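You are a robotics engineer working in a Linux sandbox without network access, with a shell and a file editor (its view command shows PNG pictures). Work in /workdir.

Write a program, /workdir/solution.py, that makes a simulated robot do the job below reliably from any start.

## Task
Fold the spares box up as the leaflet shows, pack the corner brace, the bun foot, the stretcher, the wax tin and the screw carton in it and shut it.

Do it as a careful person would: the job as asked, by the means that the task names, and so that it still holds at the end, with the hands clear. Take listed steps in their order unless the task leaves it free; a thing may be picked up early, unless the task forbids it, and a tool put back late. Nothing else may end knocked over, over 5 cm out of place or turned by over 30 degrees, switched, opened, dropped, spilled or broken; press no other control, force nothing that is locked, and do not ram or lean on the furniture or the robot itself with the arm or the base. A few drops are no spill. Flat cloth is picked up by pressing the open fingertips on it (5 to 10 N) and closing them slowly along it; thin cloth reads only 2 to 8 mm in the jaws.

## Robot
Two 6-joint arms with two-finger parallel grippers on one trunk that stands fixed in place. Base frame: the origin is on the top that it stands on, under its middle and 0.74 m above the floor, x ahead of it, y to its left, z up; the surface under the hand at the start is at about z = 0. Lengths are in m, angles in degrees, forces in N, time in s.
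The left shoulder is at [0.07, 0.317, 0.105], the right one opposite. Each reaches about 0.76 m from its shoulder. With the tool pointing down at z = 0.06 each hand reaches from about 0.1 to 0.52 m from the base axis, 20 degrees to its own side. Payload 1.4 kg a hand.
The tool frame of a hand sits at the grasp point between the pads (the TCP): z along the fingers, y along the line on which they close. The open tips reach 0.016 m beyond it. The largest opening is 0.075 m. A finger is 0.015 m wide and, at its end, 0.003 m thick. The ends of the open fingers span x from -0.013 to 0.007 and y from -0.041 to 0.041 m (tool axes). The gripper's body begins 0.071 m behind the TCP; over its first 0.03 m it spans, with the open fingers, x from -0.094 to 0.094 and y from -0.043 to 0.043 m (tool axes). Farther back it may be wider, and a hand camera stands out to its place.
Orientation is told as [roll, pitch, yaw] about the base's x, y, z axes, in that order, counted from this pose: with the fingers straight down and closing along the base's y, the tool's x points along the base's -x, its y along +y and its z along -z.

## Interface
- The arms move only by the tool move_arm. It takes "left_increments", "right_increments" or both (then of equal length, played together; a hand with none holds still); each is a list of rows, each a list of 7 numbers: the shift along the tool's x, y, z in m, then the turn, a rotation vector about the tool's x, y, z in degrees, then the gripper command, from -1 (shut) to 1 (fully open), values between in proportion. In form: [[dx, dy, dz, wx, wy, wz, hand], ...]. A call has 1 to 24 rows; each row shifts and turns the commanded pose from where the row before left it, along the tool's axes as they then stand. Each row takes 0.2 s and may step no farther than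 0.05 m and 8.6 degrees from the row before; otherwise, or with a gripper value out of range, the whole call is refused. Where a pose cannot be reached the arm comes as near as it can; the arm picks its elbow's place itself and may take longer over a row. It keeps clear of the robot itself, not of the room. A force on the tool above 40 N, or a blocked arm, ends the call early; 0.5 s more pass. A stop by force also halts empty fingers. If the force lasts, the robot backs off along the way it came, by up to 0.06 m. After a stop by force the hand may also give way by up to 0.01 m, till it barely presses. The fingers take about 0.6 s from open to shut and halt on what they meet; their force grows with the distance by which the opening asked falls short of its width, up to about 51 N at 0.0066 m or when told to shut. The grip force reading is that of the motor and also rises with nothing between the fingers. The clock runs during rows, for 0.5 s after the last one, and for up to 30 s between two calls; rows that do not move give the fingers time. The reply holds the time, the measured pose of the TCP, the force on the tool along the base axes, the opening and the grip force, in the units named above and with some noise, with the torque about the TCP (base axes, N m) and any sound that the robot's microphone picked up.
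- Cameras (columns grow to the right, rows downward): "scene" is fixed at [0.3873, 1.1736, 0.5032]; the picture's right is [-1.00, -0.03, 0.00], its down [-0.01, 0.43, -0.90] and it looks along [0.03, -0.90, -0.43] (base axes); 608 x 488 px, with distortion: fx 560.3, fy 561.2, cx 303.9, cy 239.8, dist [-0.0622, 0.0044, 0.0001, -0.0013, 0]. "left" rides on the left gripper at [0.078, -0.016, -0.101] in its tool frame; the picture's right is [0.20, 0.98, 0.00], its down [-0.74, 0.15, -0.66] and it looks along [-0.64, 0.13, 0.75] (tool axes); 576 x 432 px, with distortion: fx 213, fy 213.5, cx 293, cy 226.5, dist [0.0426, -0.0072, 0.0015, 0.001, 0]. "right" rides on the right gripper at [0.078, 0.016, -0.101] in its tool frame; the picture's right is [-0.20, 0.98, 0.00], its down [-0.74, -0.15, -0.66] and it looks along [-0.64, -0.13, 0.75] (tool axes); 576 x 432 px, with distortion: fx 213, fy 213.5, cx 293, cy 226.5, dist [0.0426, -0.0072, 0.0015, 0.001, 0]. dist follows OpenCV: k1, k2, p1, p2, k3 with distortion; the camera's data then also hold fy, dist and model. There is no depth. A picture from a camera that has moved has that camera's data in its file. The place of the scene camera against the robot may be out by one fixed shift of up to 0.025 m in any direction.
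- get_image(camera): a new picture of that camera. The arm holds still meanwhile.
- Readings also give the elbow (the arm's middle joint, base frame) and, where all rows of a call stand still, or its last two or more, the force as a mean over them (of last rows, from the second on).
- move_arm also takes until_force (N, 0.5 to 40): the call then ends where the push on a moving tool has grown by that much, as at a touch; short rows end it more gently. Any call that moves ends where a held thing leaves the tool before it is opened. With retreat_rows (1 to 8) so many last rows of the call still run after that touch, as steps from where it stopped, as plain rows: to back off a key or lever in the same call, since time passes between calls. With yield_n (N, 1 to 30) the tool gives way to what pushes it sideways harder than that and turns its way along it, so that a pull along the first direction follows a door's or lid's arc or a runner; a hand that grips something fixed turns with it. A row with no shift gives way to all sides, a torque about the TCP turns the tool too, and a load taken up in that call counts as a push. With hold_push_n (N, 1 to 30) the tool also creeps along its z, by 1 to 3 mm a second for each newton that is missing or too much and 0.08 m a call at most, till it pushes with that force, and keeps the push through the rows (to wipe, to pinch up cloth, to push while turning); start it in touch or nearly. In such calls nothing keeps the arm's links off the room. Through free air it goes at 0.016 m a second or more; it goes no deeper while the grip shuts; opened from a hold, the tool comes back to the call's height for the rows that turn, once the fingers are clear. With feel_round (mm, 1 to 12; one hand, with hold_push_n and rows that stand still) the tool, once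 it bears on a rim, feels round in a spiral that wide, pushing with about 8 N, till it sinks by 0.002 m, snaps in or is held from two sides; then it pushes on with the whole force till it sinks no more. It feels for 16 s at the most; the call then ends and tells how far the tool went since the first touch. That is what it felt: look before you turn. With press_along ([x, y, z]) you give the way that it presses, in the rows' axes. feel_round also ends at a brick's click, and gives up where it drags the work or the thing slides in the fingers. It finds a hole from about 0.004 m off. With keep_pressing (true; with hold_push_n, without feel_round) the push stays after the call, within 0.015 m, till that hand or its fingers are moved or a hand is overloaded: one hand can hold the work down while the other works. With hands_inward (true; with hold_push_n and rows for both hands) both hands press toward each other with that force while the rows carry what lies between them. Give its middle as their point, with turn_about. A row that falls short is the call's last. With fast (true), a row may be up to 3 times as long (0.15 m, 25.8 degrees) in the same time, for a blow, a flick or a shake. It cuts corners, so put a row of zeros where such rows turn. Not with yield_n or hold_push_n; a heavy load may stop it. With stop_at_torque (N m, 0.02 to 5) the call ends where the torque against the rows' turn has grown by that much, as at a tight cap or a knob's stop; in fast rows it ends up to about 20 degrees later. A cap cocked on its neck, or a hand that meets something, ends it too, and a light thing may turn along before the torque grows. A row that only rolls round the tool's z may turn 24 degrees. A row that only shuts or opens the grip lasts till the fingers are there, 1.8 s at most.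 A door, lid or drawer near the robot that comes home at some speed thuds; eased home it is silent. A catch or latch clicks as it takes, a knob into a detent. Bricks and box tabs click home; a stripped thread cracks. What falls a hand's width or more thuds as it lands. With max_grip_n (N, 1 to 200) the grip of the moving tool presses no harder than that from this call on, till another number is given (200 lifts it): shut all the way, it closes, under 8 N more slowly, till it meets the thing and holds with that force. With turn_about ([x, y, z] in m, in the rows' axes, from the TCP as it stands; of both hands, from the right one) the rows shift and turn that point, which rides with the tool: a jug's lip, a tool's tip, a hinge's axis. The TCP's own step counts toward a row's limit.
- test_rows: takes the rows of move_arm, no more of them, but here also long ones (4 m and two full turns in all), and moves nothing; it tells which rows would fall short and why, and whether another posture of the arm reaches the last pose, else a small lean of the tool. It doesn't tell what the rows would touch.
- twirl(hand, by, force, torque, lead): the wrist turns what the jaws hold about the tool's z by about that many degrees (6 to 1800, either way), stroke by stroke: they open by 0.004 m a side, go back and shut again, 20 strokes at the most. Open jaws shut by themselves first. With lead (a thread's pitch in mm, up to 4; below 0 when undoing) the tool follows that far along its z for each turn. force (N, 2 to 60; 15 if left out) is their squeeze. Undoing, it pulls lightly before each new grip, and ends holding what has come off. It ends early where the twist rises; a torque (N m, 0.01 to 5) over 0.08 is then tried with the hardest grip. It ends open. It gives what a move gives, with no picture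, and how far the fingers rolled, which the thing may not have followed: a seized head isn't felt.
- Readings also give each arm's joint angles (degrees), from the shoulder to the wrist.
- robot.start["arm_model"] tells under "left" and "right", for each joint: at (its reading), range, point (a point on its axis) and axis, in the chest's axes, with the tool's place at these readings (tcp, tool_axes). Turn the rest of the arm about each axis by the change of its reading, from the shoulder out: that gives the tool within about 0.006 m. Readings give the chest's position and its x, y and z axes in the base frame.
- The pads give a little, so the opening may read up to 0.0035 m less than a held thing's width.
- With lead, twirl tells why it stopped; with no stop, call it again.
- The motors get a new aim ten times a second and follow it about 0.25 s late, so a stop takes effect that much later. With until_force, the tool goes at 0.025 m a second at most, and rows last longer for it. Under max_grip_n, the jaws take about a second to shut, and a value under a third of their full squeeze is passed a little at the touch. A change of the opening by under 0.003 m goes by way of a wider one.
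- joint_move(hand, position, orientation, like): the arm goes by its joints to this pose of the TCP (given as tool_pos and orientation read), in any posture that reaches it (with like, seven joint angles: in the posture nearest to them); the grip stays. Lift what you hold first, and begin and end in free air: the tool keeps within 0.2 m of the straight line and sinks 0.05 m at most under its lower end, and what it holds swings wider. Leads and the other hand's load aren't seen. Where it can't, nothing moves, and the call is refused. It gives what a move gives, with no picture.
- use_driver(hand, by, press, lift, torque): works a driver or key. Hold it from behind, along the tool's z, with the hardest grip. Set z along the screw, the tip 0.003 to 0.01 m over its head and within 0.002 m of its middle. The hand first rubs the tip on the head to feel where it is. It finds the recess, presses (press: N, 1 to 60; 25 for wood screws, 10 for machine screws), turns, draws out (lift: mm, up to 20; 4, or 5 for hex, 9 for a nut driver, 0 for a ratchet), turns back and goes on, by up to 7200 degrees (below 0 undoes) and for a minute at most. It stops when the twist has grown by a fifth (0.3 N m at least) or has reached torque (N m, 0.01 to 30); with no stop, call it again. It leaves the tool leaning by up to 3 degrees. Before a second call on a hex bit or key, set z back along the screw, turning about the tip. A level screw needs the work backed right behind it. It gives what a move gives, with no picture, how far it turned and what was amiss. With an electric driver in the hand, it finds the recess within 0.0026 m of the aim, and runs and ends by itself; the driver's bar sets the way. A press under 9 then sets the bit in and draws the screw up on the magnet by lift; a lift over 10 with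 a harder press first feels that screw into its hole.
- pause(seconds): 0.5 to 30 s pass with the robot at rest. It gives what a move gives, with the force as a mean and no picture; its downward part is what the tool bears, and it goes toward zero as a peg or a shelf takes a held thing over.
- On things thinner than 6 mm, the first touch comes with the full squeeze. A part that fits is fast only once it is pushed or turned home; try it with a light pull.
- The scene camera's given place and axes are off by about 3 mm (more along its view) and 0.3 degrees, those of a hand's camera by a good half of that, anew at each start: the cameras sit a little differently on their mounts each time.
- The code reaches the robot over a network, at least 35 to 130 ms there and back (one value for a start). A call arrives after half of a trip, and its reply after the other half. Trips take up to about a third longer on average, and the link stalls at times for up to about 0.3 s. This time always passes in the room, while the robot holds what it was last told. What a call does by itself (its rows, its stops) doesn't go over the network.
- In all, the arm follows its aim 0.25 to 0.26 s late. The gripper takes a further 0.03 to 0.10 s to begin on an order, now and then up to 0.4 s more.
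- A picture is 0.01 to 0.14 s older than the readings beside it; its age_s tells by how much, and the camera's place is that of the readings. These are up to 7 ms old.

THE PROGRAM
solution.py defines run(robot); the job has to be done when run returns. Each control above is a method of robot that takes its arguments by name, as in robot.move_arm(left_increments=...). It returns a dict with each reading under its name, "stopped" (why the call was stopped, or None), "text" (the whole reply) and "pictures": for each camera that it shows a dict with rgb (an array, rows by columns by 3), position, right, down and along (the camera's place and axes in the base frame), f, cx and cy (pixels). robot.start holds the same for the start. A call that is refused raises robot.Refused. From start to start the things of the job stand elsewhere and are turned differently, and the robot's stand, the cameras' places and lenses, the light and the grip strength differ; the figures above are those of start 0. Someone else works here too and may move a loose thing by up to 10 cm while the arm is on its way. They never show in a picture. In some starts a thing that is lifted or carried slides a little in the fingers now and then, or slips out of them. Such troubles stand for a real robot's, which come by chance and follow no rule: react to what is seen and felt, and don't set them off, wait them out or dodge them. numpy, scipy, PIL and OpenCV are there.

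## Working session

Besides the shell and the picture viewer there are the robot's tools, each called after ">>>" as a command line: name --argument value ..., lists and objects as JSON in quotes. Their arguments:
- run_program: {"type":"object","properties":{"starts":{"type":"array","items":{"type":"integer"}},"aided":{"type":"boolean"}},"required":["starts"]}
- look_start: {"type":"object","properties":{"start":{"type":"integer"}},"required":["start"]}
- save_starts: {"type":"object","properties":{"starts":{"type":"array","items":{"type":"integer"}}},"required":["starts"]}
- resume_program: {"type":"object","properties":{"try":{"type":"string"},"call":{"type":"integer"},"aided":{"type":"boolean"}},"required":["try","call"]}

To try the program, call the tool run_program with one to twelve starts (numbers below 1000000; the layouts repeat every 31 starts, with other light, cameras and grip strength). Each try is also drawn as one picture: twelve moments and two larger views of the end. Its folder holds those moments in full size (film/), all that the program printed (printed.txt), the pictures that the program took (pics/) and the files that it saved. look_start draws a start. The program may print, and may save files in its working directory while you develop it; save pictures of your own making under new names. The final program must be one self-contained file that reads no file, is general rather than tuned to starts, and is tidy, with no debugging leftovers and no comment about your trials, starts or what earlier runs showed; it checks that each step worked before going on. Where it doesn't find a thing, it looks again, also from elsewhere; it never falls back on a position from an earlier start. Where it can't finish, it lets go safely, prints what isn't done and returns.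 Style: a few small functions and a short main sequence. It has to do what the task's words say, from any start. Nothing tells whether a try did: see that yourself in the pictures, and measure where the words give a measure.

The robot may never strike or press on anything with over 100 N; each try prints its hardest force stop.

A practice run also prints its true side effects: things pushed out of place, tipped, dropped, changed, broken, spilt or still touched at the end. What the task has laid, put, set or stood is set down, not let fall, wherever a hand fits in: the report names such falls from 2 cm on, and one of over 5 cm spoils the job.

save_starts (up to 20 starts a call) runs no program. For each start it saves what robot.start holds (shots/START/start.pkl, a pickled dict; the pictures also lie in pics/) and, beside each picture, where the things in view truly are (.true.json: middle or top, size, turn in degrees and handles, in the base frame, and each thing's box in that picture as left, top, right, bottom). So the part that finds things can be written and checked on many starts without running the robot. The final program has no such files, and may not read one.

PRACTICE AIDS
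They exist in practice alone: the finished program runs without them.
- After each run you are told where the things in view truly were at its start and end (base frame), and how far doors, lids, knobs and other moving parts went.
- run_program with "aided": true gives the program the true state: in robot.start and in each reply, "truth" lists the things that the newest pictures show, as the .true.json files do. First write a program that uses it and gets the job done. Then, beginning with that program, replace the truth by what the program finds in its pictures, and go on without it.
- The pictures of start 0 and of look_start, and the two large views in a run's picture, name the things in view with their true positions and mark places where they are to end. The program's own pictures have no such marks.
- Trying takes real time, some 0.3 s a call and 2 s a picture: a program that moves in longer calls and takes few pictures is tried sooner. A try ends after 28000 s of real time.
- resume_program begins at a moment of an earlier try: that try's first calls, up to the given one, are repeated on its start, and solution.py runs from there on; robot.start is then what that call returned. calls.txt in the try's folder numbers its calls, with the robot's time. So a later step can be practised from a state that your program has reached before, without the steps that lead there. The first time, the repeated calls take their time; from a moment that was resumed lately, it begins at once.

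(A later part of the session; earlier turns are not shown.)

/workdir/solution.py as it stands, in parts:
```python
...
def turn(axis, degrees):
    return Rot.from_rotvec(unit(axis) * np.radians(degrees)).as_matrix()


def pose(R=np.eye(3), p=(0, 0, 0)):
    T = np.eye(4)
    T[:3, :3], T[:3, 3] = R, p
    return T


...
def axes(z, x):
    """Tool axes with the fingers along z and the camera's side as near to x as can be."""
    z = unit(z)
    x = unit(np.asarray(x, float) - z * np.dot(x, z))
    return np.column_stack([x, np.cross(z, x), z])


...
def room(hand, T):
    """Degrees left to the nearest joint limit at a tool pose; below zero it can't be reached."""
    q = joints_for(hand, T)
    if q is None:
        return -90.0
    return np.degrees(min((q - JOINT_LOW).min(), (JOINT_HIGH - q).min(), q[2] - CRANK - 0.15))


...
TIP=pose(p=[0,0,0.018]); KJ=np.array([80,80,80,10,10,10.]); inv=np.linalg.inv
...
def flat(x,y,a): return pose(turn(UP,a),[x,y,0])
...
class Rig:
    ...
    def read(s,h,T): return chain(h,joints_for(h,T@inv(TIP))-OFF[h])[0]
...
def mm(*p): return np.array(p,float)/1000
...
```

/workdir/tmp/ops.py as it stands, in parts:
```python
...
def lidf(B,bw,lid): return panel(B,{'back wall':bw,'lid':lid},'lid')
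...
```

```bash
cd /workdir && ls && cat b.sh last.sh && cat src/kin.py src/cam.py
```

```text
b.sh
last.sh
mont.py
pics
runs
shots
solution.py
src
start0
tmp
cat src/kin.py src/cam.py tmp/lib.py tmp/ops.py tmp/$1.py > solution.py
#!/bin/bash
# last.sh N cols scale : montage of the last N pictures of the newest run
d=$(ls -d runs/* | tail -1); python3 mont.py tmp/a.png ${2:-3} ${3:-0.8} $(ls $d/pics/*.png | tail -$1)
import numpy as np
import cv2
from scipy.spatial.transform import Rotation as Rot

UP = np.array([0.0, 0.0, 1.0])
FOOT = {"left": np.array([0.06, 0.3, 0.105]), "right": np.array([0.06, -0.3, 0.105])}
UPPER, FORE, WRIST, CRANK = 0.264, 0.2523, 0.0739, np.radians(13.76)
WRIST_TO_TCP = np.array([0.044, 0.0, 0.1664])
JOINT_LOW = np.radians([-148, -88, 2, -88, -88, -118])
JOINT_HIGH = np.radians([148, 118, 175, 88, 88, 118])


def unit(v):
    v = np.asarray(v, float)
    return v / np.linalg.norm(v)


def turn(axis, degrees):
    return Rot.from_rotvec(unit(axis) * np.radians(degrees)).as_matrix()


def pose(R=np.eye(3), p=(0, 0, 0)):
    T = np.eye(4)
    T[:3, :3], T[:3, 3] = R, p
    return T


def apply(T, points):
    return np.asarray(points, float) @ T[:3, :3].T + T[:3, 3]


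def axes(z, x):
    """Tool axes with the fingers along z and the camera's side as near to x as can be."""
    z = unit(z)
    x = unit(np.asarray(x, float) - z * np.dot(x, z))
    return np.column_stack([x, np.cross(z, x), z])


def joints_for(hand, T):
    """Azimuth, shoulder, elbow, wrist pitch, wrist yaw and roll for a tool pose; None out of reach."""
    w = T[:3, 3] - T[:3, :3] @ WRIST_TO_TCP - FOOT[hand]
    azimuth = np.arctan2(w[1], w[0])
    out = np.array([np.cos(azimuth), np.sin(azimuth), 0])
    side = np.array([-out[1], out[0], 0])
    x, z = T[:3, 0], T[:3, 2]
    yaw = np.arcsin(np.clip(z @ side, -1, 1))
    pitch = np.arctan2(z @ out, z[2]) % (2 * np.pi)
    r, h = w @ out - 0.02 - WRIST * np.sin(pitch), w[2] - WRIST * np.cos(pitch)
    c = (r * r + h * h - UPPER ** 2 - FORE ** 2) / (2 * UPPER * FORE)
    if abs(c) > 1:
        return None
    bend = np.arccos(c)
    shoulder = np.arctan2(r, h) - np.arctan2(FORE * np.sin(bend), UPPER + FORE * c)
    x0 = out * np.cos(pitch) - UP * np.sin(pitch)
    roll = np.arctan2(np.cross(x0, x) @ z, x0 @ x)
    return np.array([azimuth, shoulder, bend + CRANK, pitch - shoulder - bend - CRANK, yaw, roll])


def room(hand, T):
    """Degrees left to the nearest joint limit at a tool pose; below zero it can't be reached."""
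    q = joints_for(hand, T)
    if q is None:
        return -90.0
    return np.degrees(min((q - JOINT_LOW).min(), (JOINT_HIGH - q).min(), q[2] - CRANK - 0.15))


def chain(hand, q):
    """Tool pose at these joint angles, with a point on each joint's axis and the axes."""
    out = np.array([np.cos(q[0]), np.sin(q[0]), 0])
    side = np.array([-out[1], out[0], 0])
    lean = np.cumsum(q[1:4]) - [0, CRANK, 0]
    links = np.outer(np.sin(lean), out) + np.outer(np.cos(lean), UP)
    points = FOOT[hand] + np.cumsum([0 * out, 0.02 * out, *(links * [[UPPER], [FORE], [WRIST]]), 0 * out], axis=0)
    x0 = out * np.cos(lean[2]) - UP * np.sin(lean[2])
    z = links[2] * np.cos(q[4]) + side * np.sin(q[4])
    y0 = side * np.cos(q[4]) - links[2] * np.sin(q[4])
    R = np.column_stack([x0 * np.cos(q[5]) + y0 * np.sin(q[5]), y0 * np.cos(q[5]) - x0 * np.sin(q[5]), z])
    return pose(R, points[5] + R @ WRIST_TO_TCP), points, np.array([UP, side, side, side, -x0, z])


class View:
    """A picture with its lens and the camera's pose."""

    def __init__(self, picture):
        self.rgb = np.asarray(picture["rgb"], np.uint8)
        self.K = np.array([[picture["f"], 0, picture["cx"]], [0, picture.get("fy", picture["f"]), picture["cy"]], [0, 0, 1.0]])
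        self.dist = np.array(picture.get("dist", np.zeros(5)), float)
        R = Rot.from_matrix(np.column_stack([picture["right"], picture["down"], picture["along"]])).as_matrix()
        self.T = pose(R, picture["position"])

    def project(self, points, T=None):
        """Pixels of points in the base frame; far outside the picture for what the lens can't see."""
        T = self.T if T is None else T
        c = (np.asarray(points, float) - T[:3, 3]) @ T[:3, :3]
        depth = np.maximum(c[..., 2], 1e-4)
        x, y = c[..., 0] / depth, c[..., 1] / depth
        k1, k2, p1, p2, k3 = self.dist
        r2 = np.minimum(x * x + y * y, 3.2)
        scale = 1 + r2 * (k1 + r2 * (k2 + r2 * k3))
        x, y = np.clip(x, -4, 4), np.clip(y, -4, 4)
        u = x * scale + 2 * p1 * x * y + p2 * (r2 + 2 * x * x)
        v = y * scale + p1 * (r2 + 2 * y * y) + 2 * p2 * x * y
        return np.stack([self.K[0, 0] * u + self.K[0, 2], self.K[1, 1] * v + self.K[1, 2]], -1)

    def on_plane(self, pixels, z=0.0):
        """Points at height z that these pixels show."""
        xy = cv2.undistortPoints(np.asarray(pixels, float).reshape(-1, 1, 2), self.K, self.dist)[:, 0]
        rays = np.column_stack([xy, np.ones(len(xy))]) @ self.T[:3, :3].T
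        return self.T[:3, 3] + rays * ((z - self.T[2, 3]) / np.minimum(rays[:, 2:], -1e-3))
```

```bash
cd /workdir && cat tmp/lib.py
```

```text
import pickle,re
np.set_printoptions(suppress=True,linewidth=200,precision=1)
DOWN = np.diag([-1., 1, -1])
TIP=pose(p=[0,0,0.018]); KJ=np.array([80,80,80,10,10,10.]); inv=np.linalg.inv
def tool(r,h): return pose(Rot.from_euler('xyz',r[h+'_orientation'],degrees=True).as_matrix()@DOWN, r[h+'_tool_pos'])
def flat(x,y,a): return pose(turn(UP,a),[x,y,0])
OFF={'left':np.radians([0.32,-0.16,0.43,-1.3,-1.02,1.92]),'right':np.radians([-0.4,0.2,0.33,0.0,2.04,3.87])}
def between(A,B,t): return pose(A[:3,:3]@Rot.from_rotvec(Rot.from_matrix(A[:3,:3].T@B[:3,:3]).as_rotvec()*t).as_matrix(),A[:3,3]+(B[:3,3]-A[:3,3])*t)
def gap(A,B): return np.linalg.norm(A[:3,3]-B[:3,3]),np.degrees(Rot.from_matrix(A[:3,:3].T@B[:3,:3]).magnitude())
SH={'right front ear':'RFE','right back ear':'RBE','left front ear':'LFE','left back ear':'LBE','right side':'RS','left side':'LS','front wall':'FW','wall top':'WT','inner wall':'IW','back wall':'BW','lid':'LID','lid flap':'FL','right lid wing':'RW','left lid wing':'LW'}
class Rig:
    def __init__(s,robot):
        s.robot=robot; s.r=robot.start if 'left_tool_pos' in robot.start else robot.pause(seconds=0.5)
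        s.cmd={h:tool(s.r,h) for h in FOOT}; s.w={h:s.r[h+'_width'] for h in FOOT}; s.T={}; s.log=[]; s.note(s.r)
    def note(s,r):
        s.tr={t['name']:t for t in r.get('truth',[])}; s.T.update(s.tr)
    def B(s):
        t=s.T['spares box']; return flat(*t['centre'][:2],t['yaw']+180)
    def true(s,h,T): return chain(h,joints_for(h,T)+OFF[h])[0]@TIP
    def read(s,h,T): return chain(h,joints_for(h,T@inv(TIP))-OFF[h])[0]
    def at(s,h): return s.true(h,tool(s.r,h))
    def aim(s,h): return s.true(h,s.cmd[h])
    def send(s,paths,tries=8,**k):
        n=max(len(p) for p in paths.values()); paths={h:list(p)+[p[-1]]*(n-len(p)) for h,p in paths.items()}
        fine={h:[] for h in paths}; last={h:s.aim(h) for h in paths}
        for i in range(n):
            m=int(max(np.ceil(max(1e-3,*np.divide(gap(last[h],paths[h][i][0]),[.046,8]))) for h in paths))
            for h in paths: T,w=paths[h][i]; fine[h]+=[(between(last[h],T,j/m),w) for j in range(1,m+1)]; last[h]=T
        rows={}
        for h,p in fine.items():
            rows[h]=[]; n=len(p)
            for T,w in p:
                if room(h,T@inv(TIP))<-1: raise Exception(f'reach {h} {T[:3,3]*1000} {joints_for(h,T@inv(TIP))}')
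                C=s.read(h,T); d=inv(s.cmd[h])@C; s.cmd[h]=C; s.w[h]=w
                rows[h].append([*map(float,d[:3,3]),*map(float,Rot.from_matrix(d[:3,:3]).as_rotvec(degrees=True)),float(np.clip(w/0.0375-1,-1,1))])
        for i in range(0,n,24):
            s.r=s.robot.move_arm(**{h+'_increments':v[i:i+24] for h,v in rows.items()},**k); s.note(s.r)
            s.log.append((dict(s.cmd),s.r)); pickle.dump(s.log,open('log.pkl','wb'))
            ex=[l[:75] for l in s.r['text'].split('\n') if not l.startswith(('left_','right_','chest','time_s','stops so')) and 'allow a turn' not in l]
            if ex: print('!',ex)
            if 'out of reach' in s.r['text']: raise Exception(s.r['text'][:200])
            if s.r['stopped']:
                m=re.search(r'in row (\d+)',s.r['text']); j=i+int(m[1])-1
                rest={h:fine[h][j:] if h in fine else [(s.aim(h),s.w[h])] for h in FOOT}
                for h in FOOT: s.cmd[h]=tool(s.r,h)
                if tries and 'held thing' in s.r['text']: s.send(rest,tries-1,**k)
                break
    def line(s,h,Ts,w=None,step=0.02,ang=6):
        A=s.aim(h); out=[]; w=s.w[h] if w is None else w
        for T in Ts:
            d,a=gap(A,T); n=int(max(1,np.ceil(d/step),np.ceil(a/ang)))
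            out+=[(between(A,T,i/n),w) for i in range(1,n+1)]; A=T
        return out
    def go(s,h,*Ts,w=None,step=0.02,**k): s.send({h:s.line(h,Ts,w,step)},**k)
    def jgo(s,h,T,w=None):
        q0=joints_for(h,s.aim(h)@inv(TIP)); q1=joints_for(h,T@inv(TIP)) if np.ndim(T)==2 else np.radians(T)
        n=int(np.ceil(np.degrees(np.linalg.norm(q1-q0))/5))+1
        s.go(h,*[chain(h,q0+(q1-q0)*i/n)[0]@TIP for i in range(1,n+1)],w=w,step=0.045)
    def shot(s,*cs):
        for c in cs: s.note(s.robot.get_image(camera=c))
    def wait(s,t): s.r=s.robot.pause(seconds=t); s.note(s.r)
    def say(s,tag,*hs):
        o=f'{tag} t{s.r["time_s"]:.0f}'; Bi=inv(s.B())
        for h in hs: o+=f' {h[0]}{(Bi@s.at(h))[:3,3]*1000} e{Bi[:3,:3]@(s.at(h)-s.aim(h))[:3,3]*1000} F{Bi[:3,:3]@s.r[h+"_contact_force"]} w{s.r[h+"_width"]*1000:.0f}'
        t=s.T['spares box']
        print(o,t['centre'],t['yaw'],t['tilt'],' '.join(f"{SH[n[11:]]}{t['now']:.0f}" for n,t in s.tr.items() if abs(t.get('now',0))>0.9))
def mm(*p): return np.array(p,float)/1000
def dirn(az,el): az,el=np.radians([az,el]); return np.array([np.cos(az)*np.cos(el),np.sin(az)*np.cos(el),-np.sin(el)])

def load(h,T,F,at=(0,0,0)):
    q=joints_for(h,T@inv(TIP)); _,p,a=chain(h,q)
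    return chain(h,q+np.cross(a,apply(T,at)-p)@np.array(F,float)/KJ)[0]@TIP
```

```bash
cd /workdir && cat tmp/ops.py; echo ------; cat tmp/exp7.py
```

```text
def load(h,T,F,at=(0,0,0)):
    q=joints_for(h,T@inv(TIP)); _,p,a=chain(h,q)
    return chain(h,q+np.cross(a,apply(T,at)-p)@np.array(F,float)/KJ)[0]@TIP
FLAPS={'left side':((101.5,0),(1,0),51.5),'right side':((-101.5,20),(-1,0),51.5),'inner wall':((-20,141.8),(0,1),50),'lid flap':((0,-292.3),(0,-1),44),'left lid wing':((97,-225),(1,0),43),'right lid wing':((-97,-225),(-1,0),43)}
class Fold:
  def __init__(s,g,h,name,sgn,tilt=0,FA=21):
    s.g,s.h,s.name,s.FA=g,h,name,FA
    c,o,s.L=FLAPS[name]; s.out=np.array([*o,0.]); s.c=mm(*c,0); s.al=np.cross(s.out,UP)
    s.S=axes([0,0,-1],s.al*sgn)@turn([0,1,0],tilt); s.sA=-np.sign(s.S[:,1]@s.out); s.B=g.B()
  def P(s,dA,zA,phi,w,FA=0,FB=0,Fu=0):
    h,B=s.h,s.B; Rm=turn(s.al,phi)@s.S; w=w/1000
    T=B@pose(Rm,s.c-s.out*dA/1000+UP*zA/1000-s.sA*Rm[:,1]*w/2)
    q=joints_for(h,T@inv(TIP)); _,p,a=chain(h,q)
    tq=np.cross(a,apply(T,[0,s.sA*w/2,0])-p)@(B[:3,:3]@(-Fu*s.out-FA*UP))+np.cross(a,apply(T,[0,-s.sA*w/2,0])-p)@[0,0,-FB]
    return chain(h,q+tq/KJ)[0]@TIP
  def G(s,th,r=25,B=None): return (s.B if B is None else B)@pose(turn(s.al,th)@s.S,s.c+mm(0,0,1.5)+turn(s.al,th)@UP*r/1000)
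  def rep(s,t):
    g,h=s.g,s.h; T=inv(g.B())@g.at(h); w=g.r[h+'_width']; A=apply(T,[0,s.sA*w/2,0])-s.c
    ang=' '.join(f"{SH[n[11:]]}{t['now']:.0f}" for n,t in g.tr.items() if abs(t.get('now',0))>0.9 and (n[11:]==s.name or s.name=='inner wall' and n[11:] in('wall top','front wall')))
    print(f"|{t} d{-A@s.out*1000:.0f} z{A[2]*1000:.0f} p{np.degrees(np.arcsin(T[:3,2]@s.out)):.0f} w{w*1000:.0f} g{g.r[h+'_finger_force']:.0f} F{np.linalg.norm(g.r[h+'_contact_force']):.0f} {ang}",end=' ')
  def FB(s):
    g,h=s.g,s.h; T=g.at(h); w=g.r[h+'_width']; F=np.array(g.r[h+'_contact_force']); t=np.array(g.r[h+'_torque'])
    tA=t+np.cross(-T[:3,:3]@[0,s.sA*w/2,.018],F)
    return tA@np.cross(-s.sA*T[:3,1],UP)/max(w,.02)
  def erect(s,d=10,roll=36,passes=7,last=36):
    g,h,P,FA=s.g,s.h,s.P,s.FA; w=s.L+d; print(s.name); s.B=g.B()
    g.jgo(h,P(d-6,75,-5,w),w=w/1000); g.go(h,P(d-6,14,-5,w))
    g.go(h,P(d-6,3,-5,w,0,3),P(d+2,3,-5,w,0,3,2),step=.004); s.rep(f'touch{s.FB():.0f}')
    g.go(h,P(d+2,-1,-3,w,FA,4),step=.01); s.rep(f'down{s.FB():.0f}'); s.B=g.B()
    for k in range(passes):
        g.go(h,*[P(d,-1,-2,w,FA,2,3)]*3,w=(w-16)/1000,max_grip_n=20); w0=w; w=g.r[h+'_width']*1000; s.rep('sq')
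        if k>1 and w<w0-13: break
        g.go(h,*[P(d,-1,f,w,FA,-2,3) for f in [*np.linspace(3,roll,6)]+[roll]*11],step=.04,w=(w-14)/1000); d=min(d,3); s.rep('roll')
        w=s.L+1
        g.send({h:[(P(d,-1,f,w+7,10),(w+7)/1000) for f in [roll,*np.linspace(roll,-2,8)]]+[(P(d,-1,-2,w,8,2),w/1000)]*3+[(P(d,-1,-2,w,FA,2),w/1000)]}); s.rep('back'); print()
    roll=last; s.sweep(d,0,roll,g.r[h+'_width']*1000,2,12,14); s.rep('shut'); s.sweep(d,roll,0,2,75,12); s.rep('open'); g.go(h,P(d,10,0,75)); print()
  def sweep(s,d,p0,p1,w0,w1,FA,hold=0):
    path=[(s.P(d,-1,p0+(p1-p0)*t,w0+(w1-w0)*t,FA),(w0+(w1-w0)*t)/1000) for t in np.linspace(0,1,11)[1:]]
    s.g.send({s.h:path+path[-1:]*hold},max_grip_n=200)
  def over(s,th,p1=35):
    g,h,P,FA=s.g,s.h,s.P,s.FA; s.B=g.B(); sd=lambda a:np.sin(np.radians(a)); d=min(46,s.L-3)
    g.go(h,P(d,10,3,75),w=.075); g.go(h,P(d,2,3,75,3),step=.004); g.go(h,P(d,-1,3,75,FA)); s.rep('press')
    w2=(d*sd(th)+2)/sd(th-p1)
    s.sweep(d,3,p1,75,w2,FA,14); s.rep(f'over{th}'); s.sweep(d,p1,3,w2,75,12); g.go(h,P(d,10,3,75)); s.rep('open'); print()
  def leave(s):
    g,h=s.g,s.h; s.B=g.B(); g.go(h,s.G(0,20),s.G(0,80)); g.say('end')
  def carry(s,B1):
    g,h=s.g,s.h; s.B=g.B(); g.jgo(h,s.G(0,80),w=.05); g.go(h,s.G(0)); g.go(h,s.G(0),w=0,max_grip_n=200)
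    g.go(h,*[s.G(0,B=between(s.B,B1,t)) for t in np.linspace(0,1,12)]); g.go(h,g.aim(h),w=.04); g.go(h,s.G(0,80,B1)); g.say('carried')
L,R='left','right'
PAN={'left side':('base',(101.5,0),(1,0)),'right side':('base',(-101.5,0),(-1,0)),
 'left front ear':('left side',(127,80.7),(0,1)),'right front ear':('right side',(-127,80.7),(0,1)),'left back ear':('left side',(127,-80.7),(0,-1)),'right back ear':('right side',(-127,-80.7),(0,-1)),
 'front wall':('base',(0,84.2),(0,1)),'wall top':('front wall',(0,135.1),(0,1)),'inner wall':('wall top',(0,141.8),(0,1)),
 'back wall':('base',(0,-84.2),(0,-1)),'lid':('back wall',(0,-135.1),(0,-1)),'lid flap':('lid',(0,-292.3),(0,-1)),'left lid wing':('lid',(97,-225),(1,0)),'right lid wing':('lid',(-97,-225),(-1,0))}
def panel(B,A,n):
    if n=='base': return B
    p,c,o=PAN[n]; c=mm(*c,1.5); Rm=turn(np.cross([*o,0],UP),A.get(n,0))
    return panel(B,A,p)@pose(Rm,c-Rm@c)
def angles(g): return {n[11:]:t['now'] for n,t in g.T.items() if 'now' in t}
def radial(h,p,pitch,roll=0):
    o=unit((p-FOOT[h])*[1,1,0]); return axes(-UP*np.cos(np.radians(pitch))+o*np.sin(np.radians(pitch)),-o)@turn(UP,roll)
def anchor(g,u,v,pitch=25,F=25):
    p=apply(g.B(),mm(u,v,0)); Rm=radial(R,p,pitch)
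    g.jgo(R,pose(Rm,p+UP*.04),w=0); g.go(R,pose(Rm,p+UP*.012)); g.go(R,pose(Rm,p),step=.004); g.go(R,load(R,pose(Rm,p),-UP*F),step=.008)
def rise(g,h,dz,**k):
    T=g.at(h).copy(); T[2,3]+=dz; g.go(h,T,**k)
def ear(g,n,flip=1,start=0,to=135,tilt=0,r=34,z=28,pre=0):
    B=g.B(); A=angles(g); p,c,o=PAN[n]; su,sv=np.sign(c)
    def G(th,side=88,up=0):
        T=panel(B,{p:side,n:th},n); Q=panel(B,{p:88,n:max(th,start)},n)
        return pose(Q[:3,:3]@axes([-su,0,0],[0,-sv*flip,0])@turn([0,1,0],tilt),apply(T,mm(su*(100+z),sv*(80.7+r),1.5))+UP*up)
    g.jgo(L,G(0,70,.035)@pose(turn([0,1,0],pre)),w=.05); g.go(L,G(0,70)); g.go(L,G(start/2),w=0,max_grip_n=200)
    g.go(L,*[G(t) for t in np.linspace(start,to,20)],*[G(to)]*12); g.say(n,L)
    g.go(L,*[G(t) for t in np.linspace(to,88,8)]); g.go(L,G(88),w=.04); g.go(L,G(88,88,.05)); g.say('free')
def wrench(h,T,F,M=(0,0,0),at=(0,0,0)):
    q=joints_for(h,T@inv(TIP)); _,p,a=chain(h,q)
    return chain(h,q+(np.cross(a,apply(T,at)-p)@np.array(F,float)+a@np.array(M,float))/KJ)[0]@TIP
def front(g,tilt=-15):
    B=g.B(); Q=B[:3,:3]; S=axes([0,0,-1],[-1,0,0])@turn([0,1,0],tilt); last=[None]
    def H(v,z,roll,w,Fv,Fz,M,side):
        Rm=Q@turn([1,0,0],roll)@S
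        return wrench(L,pose(Rm,apply(B,mm(0,v,z))-side*Rm[:,1]*w/2000),Q@[0,Fv,Fz],Q@[M,0,0],mm(0,side*w/2,0)),w/1000
    def tip(a,t,r): t1=np.interp(t,[0,135,180],[0,12,70]); return apply(panel(np.eye(4),{'front wall':a,'wall top':t1,'inner wall':t-t1},'inner wall'),mm(0,141.8+r,0))[1:]*1000
    def seq(*K,n=7):
      for k in K:
        b=(*tip(*k[:3]),*k[3:]); g.send({L:[H(*x) for x in np.linspace(last[0] or b,b,n+1)[1:]]},max_grip_n=200); g.say(str(k[:2]),L); last[0]=b
    g.go(L,H(*tip(0,90,26),0,3,0,0,0,1)[0],w=.07)
    seq((0,90,26,0,0,-3,0,.2,1),(25,80,26,15,0,-7,-4,.3,1),(60,50,26,20,0,-7,-4,.1,1),(90,25,26,20,0,-6,-3,0,1),(90,50,28,10,45,-3,-2,0,1),(90,80,32,0,45,-3,-10,0,1))
    seq((90,110,32,0,45,3,-20,0,1),(90,130,32,0,30,6,-16,0,1),(90,120,32,0,0,2,-8,0,1),(90,80,34,0,0,-3,-5,0,-1),(90,80,34,0,55,-3,-6,0,-1)); g.shot('left','scene')
    seq((90,110,34,0,45,0,-16,0,-1),(90,135,34,0,30,0,-12,0,-1),(90,160,34,0,18,0,-6,0,-1),(90,180,34,0,0,0,-3,0,-1)); g.shot('left','scene')
    seq((90,180,34,0,0,0,-15,0,-1),(90,180,34,0,0,0,0,0,-1)); g.go(L,g.aim(L),w=.04); rise(g,L,.07); g.say('free')
class Two:
  """two-finger moves in the box's v-z plane, by the outer tip"""
  def __init__(s,g,h=L,u=0,tilt=-15):
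    s.g,s.h,s.u=g,h,u; s.B=g.B(); s.S=axes([0,0,-1],[-1,0,0])@turn([0,1,0],tilt); s.last=None
  def H(s,v,z,phi,w,Bv=0,Bz=0,Av=0,Az=0,M=0,sq=0):
    Q=s.B[:3,:3]; Rm=Q@turn([1,0,0],-phi)@s.S; T=pose(Rm,apply(s.B,mm(s.u,v,z))-Rm[:,1]*w/2000)
    q=joints_for(s.h,T@inv(TIP)); _,p,a=chain(s.h,q)
    tq=np.cross(a,apply(T,mm(0,w/2,0))-p)@(Q@[0,Bv,Bz])+np.cross(a,apply(T,mm(0,-w/2,0))-p)@(Q@[0,Av,Az])+a@(Q@[M,0,0])
    return chain(s.h,q+tq/KJ)[0]@TIP,max(0,w-sq)/1000
  def to(s,*k,n=7,hold=0):
    k=np.array([*k]+[0]*(10-len(k)),float); a=k if s.last is None else s.last
    p=[s.H(*x) for x in np.linspace(a,k,n+1)[1:]]; s.g.send({s.h:p+p[-1:]*hold},max_grip_n=200); s.last=k
    g=s.g; T=inv(g.B())@g.at(s.h); w=g.r[s.h+'_width']; t=g.T['spares box']
    print(k[:4],'B',apply(T,[0,w/2,0])*1000,'A',apply(T,[0,-w/2,0])[1:]*1000,'F',s.B[:3,:3].T@g.r[s.h+'_contact_force'],f"w{w*1000:.0f} g{g.r[s.h+'_finger_force']:.0f}",t['centre'][:2],t['tilt'],' '.join(f"{SH[n[11:]]}{t['now']:.0f}" for n,t in sorted(g.tr.items()) if abs(t.get('now',0))>0.9))
def tip(a,t,r): t1=np.interp(t,[0,135,180],[0,12,70]); return apply(panel(np.eye(4),{'front wall':a,'wall top':t1,'inner wall':t-t1},'inner wall'),mm(0,141.8+r,0))[1:]*1000
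def wall(a,r): return apply(panel(np.eye(4),{'front wall':a},'front wall'),mm(0,84.2+r,0))[1:]*1000
def resume(robot,name):
    g=Rig(robot); t0=robot.start.get('time_s',g.r['time_s']); log=pickle.load(open(f'/workdir/runs/{name}/log.pkl','rb'))
    i=int(np.argmin([abs(r['time_s']-t0) for c,r in log])); g.cmd=dict(log[i][0])
    for c,r in log[:i+1]: g.note(r)
    g.note(g.r); return g
def byA(t,v,z,phi,w,*k,**kw): t.to(v+w*np.cos(np.radians(phi)),z-w*np.sin(np.radians(phi)),phi,w,*k,**kw)
class Palm:
  def __init__(s,g,h=L): s.g,s.h=g,h; s.B=g.B(); s.last=None; s.c=mm(-94,30,-89)
  def H(s,u,v,z,phi,tilt,Fv=0,Fz=0,P=0):
    Q=s.B[:3,:3]; T=s.B@pose(turn([1,0,0],-phi)@axes([0,0,-1],[-1,0,0])@turn([0,1,0],tilt),mm(u,v,z))
    q=joints_for(s.h,T@inv(TIP)); _,p,a=chain(s.h,q)
    tq=np.cross(a,T[:3,3]-p)@(Q@[0,Fv,Fz])+np.cross(a,apply(T,s.c)-p)@[0,0,-P]
    return chain(s.h,q+tq/KJ)[0]@TIP,s.w
  def to(s,*k,n=7,hold=0):
    k=np.array([*k]+[0]*(8-len(k)),float); a=k if s.last is None else s.last
    p=[s.H(*x) for x in np.linspace(a,k,n+1)[1:]]; s.g.send({s.h:p+p[-1:]*hold},max_grip_n=s.grip); s.last=k
    g=s.g; T=inv(g.B())@g.at(s.h); t=g.T['spares box']
    print(k[3:],'tip',T[:3,3]*1000,'palm',apply(T,s.c)*1000,'F',s.B[:3,:3].T@g.r[s.h+'_contact_force'],f"w{g.r[s.h+'_width']*1000:.1f} g{g.r[s.h+'_finger_force']:.0f}",t['tilt'],' '.join(f"{SH[n[11:]]}{t['now']:.0f}" for n,t in sorted(g.tr.items()) if abs(t.get('now',0))>0.9 and 'wall' in n))
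def carryf(g,B1,approach=True):
    B=g.B(); G=lambda B,z: B@pose(axes([0,0,-1],[-1,0,0])@turn([0,1,0],-15),mm(0,81,z))
    if approach: g.jgo(L,G(B,85),w=.05)
    g.go(L,G(B,28)); g.go(L,G(B,28),w=0,max_grip_n=200)
    g.go(L,*[G(between(B,B1,t),28) for t in np.linspace(0,1,16)]); g.go(L,g.aim(L),w=.04); g.go(L,G(B1,65)@pose(turn([1,0,0],-15))); g.say('carried')
def parkR(g):
    rise(g,R,.06); g.jgo(R,[65,25,75,70,0,0]); g.jgo(R,[35,-15,85,70,0,0])
def lidf(B,bw,lid): return panel(B,{'back wall':bw,'lid':lid},'lid')
def liftlid(g,rel=-45,to=80,a=100):
    B=g.B(); G=lambda r,b=22: lidf(B,0,r)@pose(axes([0,0,-1],[0,-1,0])@turn([0,1,0],rel),mm(99,-135-a,b))
    g.jgo(L,G(0,70),w=.04); g.go(L,G(0)); g.go(L,G(0),w=0,max_grip_n=200)
    for r0,r1 in ((0,30),(30,60),(60,to)): g.go(L,*[wrench(L,G(r),-UP*2,B[:3,:3]@[-.4*min(1,r/20),0,0]) for r in np.linspace(r0,r1,8)]); g.say(f'lid{r1}',L)
    g.wait(2); g.shot('scene'); g.go(L,*[G(r) for r in np.linspace(to,42,8)]); g.go(L,G(42),w=.04); rise(g,L,.05); g.say('free')
------
def run(robot):
    g=resume(robot,'039_start0'); g.cmd[L]=tool(g.r,L); T=g.at(L); T[:3,3]+=[.015,.01,.01]; g.go(L,T); rise(g,L,.07)
    carryf(g,flat(.335,.27,320)); g.shot('scene'); liftlid(g); g.shot('scene','left')
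```

```bash
cd /workdir && ls runs/039_start0 runs/039_start0/pics runs/039_start0/film; tail -20 runs/039_start0/printed.txt; tail -5 runs/039_start0/calls.txt; sed -n '/^def run/,$p' runs/039_start0/solution.py; echo; sed -n '/^def run/,$p' runs/038_start0/solution.py; echo;  sed -n '/^def run/,$p' runs/037_start0/solution.py; echo; cat tmp/exp6.py
```

```text
runs/039_start0:
calls.txt
film
film.png
log.pkl
pics
printed.txt
solution.py

runs/039_start0/film:
00_452s.png
01_477s.png
02_477s.png
03_495s.png
04_523s.png
05_552s.png
06_552s.png
07_582s.png
08_616s.png
09_649s.png
10_649s.png
11_658s.png

runs/039_start0/pics:
290_scene.json
290_scene.png
292_left.json
292_left.png
318_left.json
318_left.png
320_left.json
320_left.png
344_left.json
344_left.png
347_left.json
347_left.png
  File "solution.py", line 320, in run
    f=Fold(g,L,'right lid wing',-1,0); g.jgo(L,f.G(0,80)); g.shot('left'); f.erect(last=45); f.leave(); g.shot('left','scene')
                                                                           ~~~~~~~^^^^^^^^^
  File "solution.py", line 218, in erect
    roll=last; s.sweep(d,0,roll,g.r[h+'_width']*1000,2,12,14); s.rep('shut'); s.sweep(d,roll,0,2,75,12); s.rep('open'); g.go(h,P(d,10,0,75)); print()
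                                                                              ~~~~~~~^^^^^^^^^^^^^^^^^^
  File "solution.py", line 221, in sweep
    s.g.send({s.h:path+path[-1:]*hold},max_grip_n=200)
    ~~~~~~~~^^^^^^^^^^^^^^^^^^^^^^^^^^^^^^^^^^^^^^^^^^
  File "solution.py", line 150, in send
    if 'out of reach' in s.r['text']: raise Exception(s.r['text'][:200])
                                      ^^^^^^^^^^^^^^^^^^^^^^^^^^^^^^^^^^
Exception: time_s: 658.0
left_tool_pos: [0.175, 0.2909, 0.0205]
left_orientation: [4.4, -1.1, 52.4]
left_contact_force: [0.8, 0.2, 13.0]
left_torque: [-0.32, -0.29, 0.06]
left_width: 0.0747
left_finger_force: 0.
303 645.5 s move_arm
304 648.9 s move_arm
305 650.0 s move_arm
306 655.4 s move_arm
307 658.0 s move_arm
def run(robot):
    g=resume(robot,'038_start0'); parkR(g)
    carryf(g,g.B()@flat(.02,.17,0),False); g.shot('scene')
    f=Fold(g,L,'lid flap',1,-10); g.jgo(L,f.G(0,80)); g.shot('left'); f.erect(last=48); f.leave(); g.shot('left')
    f=Fold(g,L,'left lid wing',1,0); g.jgo(L,f.G(0,80)); g.shot('left'); f.erect(last=55); f.leave(); g.shot('left')
    f=Fold(g,L,'right lid wing',-1,0); g.jgo(L,f.G(0,80)); g.shot('left'); f.erect(last=45); f.leave(); g.shot('left','scene')

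def run(robot):
    g=resume(robot,'037_start0')
    p=Palm(g); p.c=mm(-94,0,-89); p.w=0
    for p.grip in (6,10,15,20,30,50): p.to(-60,81,11,0,25,0,0,32,n=1,hold=10)
    g.shot('left','scene')
    p.w=.0095; p.to(-60,81,11,0,25,0,0,32,n=1,hold=10)
    p.to(-60,81,12,0,20); p.w=.03; p.to(-60,76,12,0,15); g.say('free'); g.shot('scene','left')

def run(robot):
    g=resume(robot,'030_start0'); t=Two(g,tilt=-10)
    t.to(60,24,-15,0,5,-2,n=3); t=Two(g,u=-75,tilt=5); t.to(60,26,-30,0,3,-1);  t.u=-60; t.to(62,28,-45,0,3,-1); t.to(63,28,-60,0,3,-1)
    byA(t,63,26,-60,55,0,0,3,-1); byA(t,63,24,0,55,0,0,3,-1); t.to(86,14,0,28,0,0,2,-2); g.shot('left')
    p=Palm(g); p.c=mm(-94,0,-89); p.w=.026; p.grip=200
    p.to(-60,74,12,0,12,0,-3); p.w=0; p.to(-60,81,12,0,12,hold=8); g.shot('left')
    p.w=.0105; p.to(-60,81,12,0,18); p.to(-60,81,12,0,25,0,0,5); g.shot('left','scene')
    for P in (15,25,29,32,34): p.to(-60,81,11,0,25,0,0,P,n=3,hold=10)
    g.shot('left','scene')
    p.to(-60,81,12,0,20); p.w=.03; p.to(-60,76,12,0,15); g.say('free'); g.shot('scene','left')

def front(g):
    t=Two(g,tilt=-20); g.go(L,t.H(*tip(0,90,30),0,3)[0],w=.07)
    def byA(v,z,phi,w,*k,**kw): t.to(v+w*np.cos(np.radians(phi)),z-w*np.sin(np.radians(phi)),phi,w,*k,**kw)
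    t.to(*tip(0,90,28),0,0,-3,0,0,0,.2); t.to(*tip(25,80,28),-15,0,-7,-4,0,0,.3); t.to(*tip(60,50,28),-20,0,-8,-4,0,0,.1); t.to(*tip(93,20,28),-20,0,-8,-4,hold=5)
    t.to(*tip(93,40,30),-10,30,-5,-3); t.to(*tip(92,75,34),0,30,-2,-8); t.to(*tip(90,88,36),0,30,3,-16); t.to(*tip(88,100,36),0,30,8,-16); t.to(*tip(88,130,38),-5,30,7,-8); t.to(*tip(90,150,42),-15,24,5,-2); g.shot('left')
    byA(40,3,-20,22,4,0,0,-4); byA(40,0,-20,22,4,0,0,-22); g.shot('left')
    for w in (28,34,40,46): byA(40,0,-20,w,8,0,0,-22,hold=3)
    g.shot('left','scene'); byA(40,0,-20,20,0,0,0,-10); byA(40,10,-20,20); rise(g,L,.07); g.say('free')
def run(robot):
    g=Rig(robot); g.shot('left')
    anchor(g,0,-200,30); front(g); g.shot('scene','left')
```

View /workdir/start0/pics/000_scene.png

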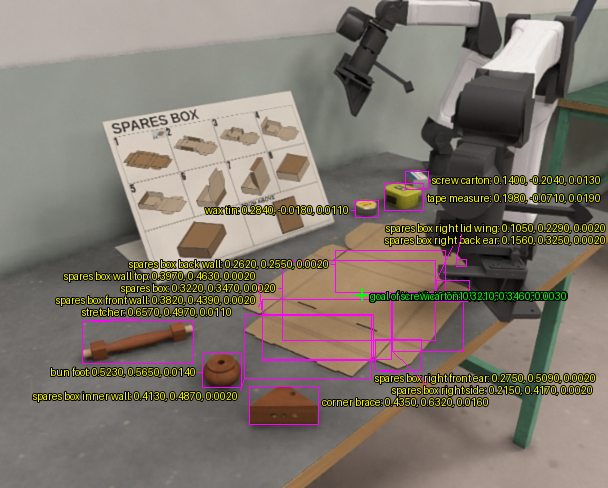

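```bash
cd /workdir && sed -i 's/def liftlid(g,rel=-45,to=80,a=100)/def liftlid(g,rel=-32,to=68,a=100)/' tmp/ops.py && sh b.sh exp7 && cat > tmp/t1.py <<'E'
exec(open('solution.py').read())
B=flat(.335,.27,320)
for rel in (-25,-32,-38):
  G=lambda r,b=22: lidf(B,0,r)@pose(axes([0,0,-1],[0,-1,0])@turn([0,1,0],rel),mm(99,-135-100,b))
  print(rel,round(room(L,G(0,70)@inv(TIP))),[round(room(L,G(r)@inv(TIP))) for r in range(0,100,10)])
E
python3 tmp/t1.py
```

```text
-25 6 [6, 14, 21, 21, 18, 15, 9, 2, -7, -18]
-32 1 [1, 9, 17, 19, 18, 15, 11, 5, -3, -12]
-38 -4 [-4, 5, 13, 18, 17, 16, 12, 7, 1, -8]
```

>>> resume_program --try "039_start0" --call 307 --aided true

```text
start 0: the program ran to its end; ended at 700 s after 24 calls; force stops 0; side effects: spares flap is still touched; picture: runs/040_start0/film.png
truly, at the start (base frame, m): spares box middle [0.322, 0.347, 0.002], turned 147.0 degrees; corner brace middle [0.435, 0.632, 0.016], turned -178.0 degrees; spares box inside top [0.321, 0.346, 0.003], turned 147.0 degrees; bun foot middle [0.523, 0.565, 0.014], turned -6.0 degrees; stretcher middle [0.657, 0.497, 0.011], turned -155.0 degrees; wax tin middle [0.284, -0.018, 0.011], turned -149.0 degrees; screw carton middle [0.14, -0.204, 0.013], turned -78.0 degrees; spares box right front ear middle [0.275, 0.509, 0.002], turned to -0.0 degrees (shut 90.0, open 0.0); spares box right side middle [0.215, 0.417, 0.002], turned to 0.0 degrees (shut 90.0, open 0.0); spares box right back ear middle [0.156, 0.325, 0.002], turned to 0.0 degrees (shut 90.0, open 0.0); tape measure middle [0.198, -0.071, 0.019], turned -49.0 degrees; spares box front wall middle [0.382, 0.439, 0.002], turned to -0.0 degrees (shut 90.0, open 0.0); spares box wall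 top middle [0.397, 0.463, 0.002], turned to -0.0 degrees (shut 90.0, open 0.0); spares box inner wall middle [0.413, 0.487, 0.002], turned to -0.0 degrees (shut 90.0, open 0.0); spares box back wall middle [0.262, 0.255, 0.002], turned to -0.0 degrees (shut 90.0, open 0.0); spares box right lid wing middle [0.105, 0.229, 0.002], turned to 0.0 degrees (shut 90.0, open 0.0)
truly, at the end (base frame, m): spares box middle [0.23, 0.119, 0.002], turned 130.0 degrees; corner brace middle [0.435, 0.632, 0.016], turned -178.0 degrees; spares box inside top [0.229, 0.118, 0.003], turned 130.0 degrees; bun foot middle [0.523, 0.565, 0.014], turned -6.0 degrees; stretcher middle [0.657, 0.497, 0.011], turned -155.0 degrees; wax tin middle [0.288, -0.029, 0.011], turned -141.0 degrees; screw carton middle [0.14, -0.204, 0.013], turned -78.0 degrees; spares box left side middle [0.297, 0.042, 0.027], turned to 88.6 degrees (shut 90.0, open 0.0); spares box wall top middle [0.292, 0.172, 0.053], turned to 78.6 degrees (shut 90.0, open 0.0); spares box left back ear middle [0.211, 0.005, 0.028], turned to 74.3 degrees (shut 90.0, open 0.0); spares box inner wall middle [0.289, 0.169, 0.029], turned to 100.4 degrees (shut 90.0, open 0.0); spares box front wall middle [0.295, 0.174, 0.027], turned to 89.6 degrees (shut 90.0, open 0.0); spares box back wall middle [0.147, 0.048, 0.002], turned to 0.0 degrees (shut 90.0, open 0.0); spares box right back ear middle [0.115, 0.119, 0.028], turned to 74.0 degrees (shut 90.0, open 0.0); spares box right side middle [0.164, 0.197, 0.027], turned to 88.9 degrees (shut 90.0, open 0.0); tape measure middle [0.196, -0.097, 0.019], turned -35.0 degrees
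truly, parts that move: spares box right front ear turns from 90 (shut) to 0 (open) degrees: -0 at the start, -0 to 89.7 on the way, 89.6 at the end; spares box right side turns from 90 (shut) to 0 (open) degrees: 0 at the start, 0 to 89.2 on the way, 88.9 at the end; spares box right back ear turns from 90 (shut) to 0 (open) degrees: 0 at the start, 0 to 74.3 on the way, 74 at the end; spares box front wall turns from 90 (shut) to 0 (open) degrees: -0 at the start, -0 to 90.2 on the way, 89.6 at the end; spares box wall top turns from 90 (shut) to 0 (open) degrees: -0 at the start, -0 to 87.1 on the way, 78.6 at the end; spares box inner wall turns from 90 (shut) to 0 (open) degrees: -0 at the start, -0 to 100.4 on the way, 100.4 at the end; spares box back wall turns from 90 (shut) to 0 (open) degrees: -0 at the start, -0.3 to 0.1 on the way, 0 at the end; spares box right lid wing turns from 90 (shut) to 0 (open) degrees: 0 at the start, 0 to 126 on the way, 70.2 at the end
carried t676 [0.333, 0.271, 0.002] 140.0 0 WT81 IW98 FW90 RFE90 RS89 LS89 RBE74 LBE74
lid30 t688 l[ 73.3 -21.2  38.4] e[ -9.8  -0.7 -28.4] F[ 1.8 -0.6 -0.7] w0 [0.23, 0.119, 0.002] 130.0 0 LS88 LBE74 IW100 WT79 FW90 RBE74 RS89
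lid60 t691 l[68.2 26.1 68.8] e[ -7.4  -0.2 -27.5] F[-2.  -1.8  0. ] w0 [0.23, 0.119, 0.002] 130.0 0 LS89 WT79 IW100 FW90 LBE74 RFE90 RS89 RBE74
lid68 t693 l[65.7 39.8 73.1] e[ -7.9  -1.  -26.4] F[ 0.3  0.7 -0.1] w0 [0.23, 0.119, 0.002] 130.0 0 WT79 LS89 IW100 FW90 LBE74 RFE90 RS89 RBE74
free t700 [0.23, 0.119, 0.002] 130.0 0 LS89 WT79 LBE74 IW100 FW90 RFE90 RBE74 RS89
```

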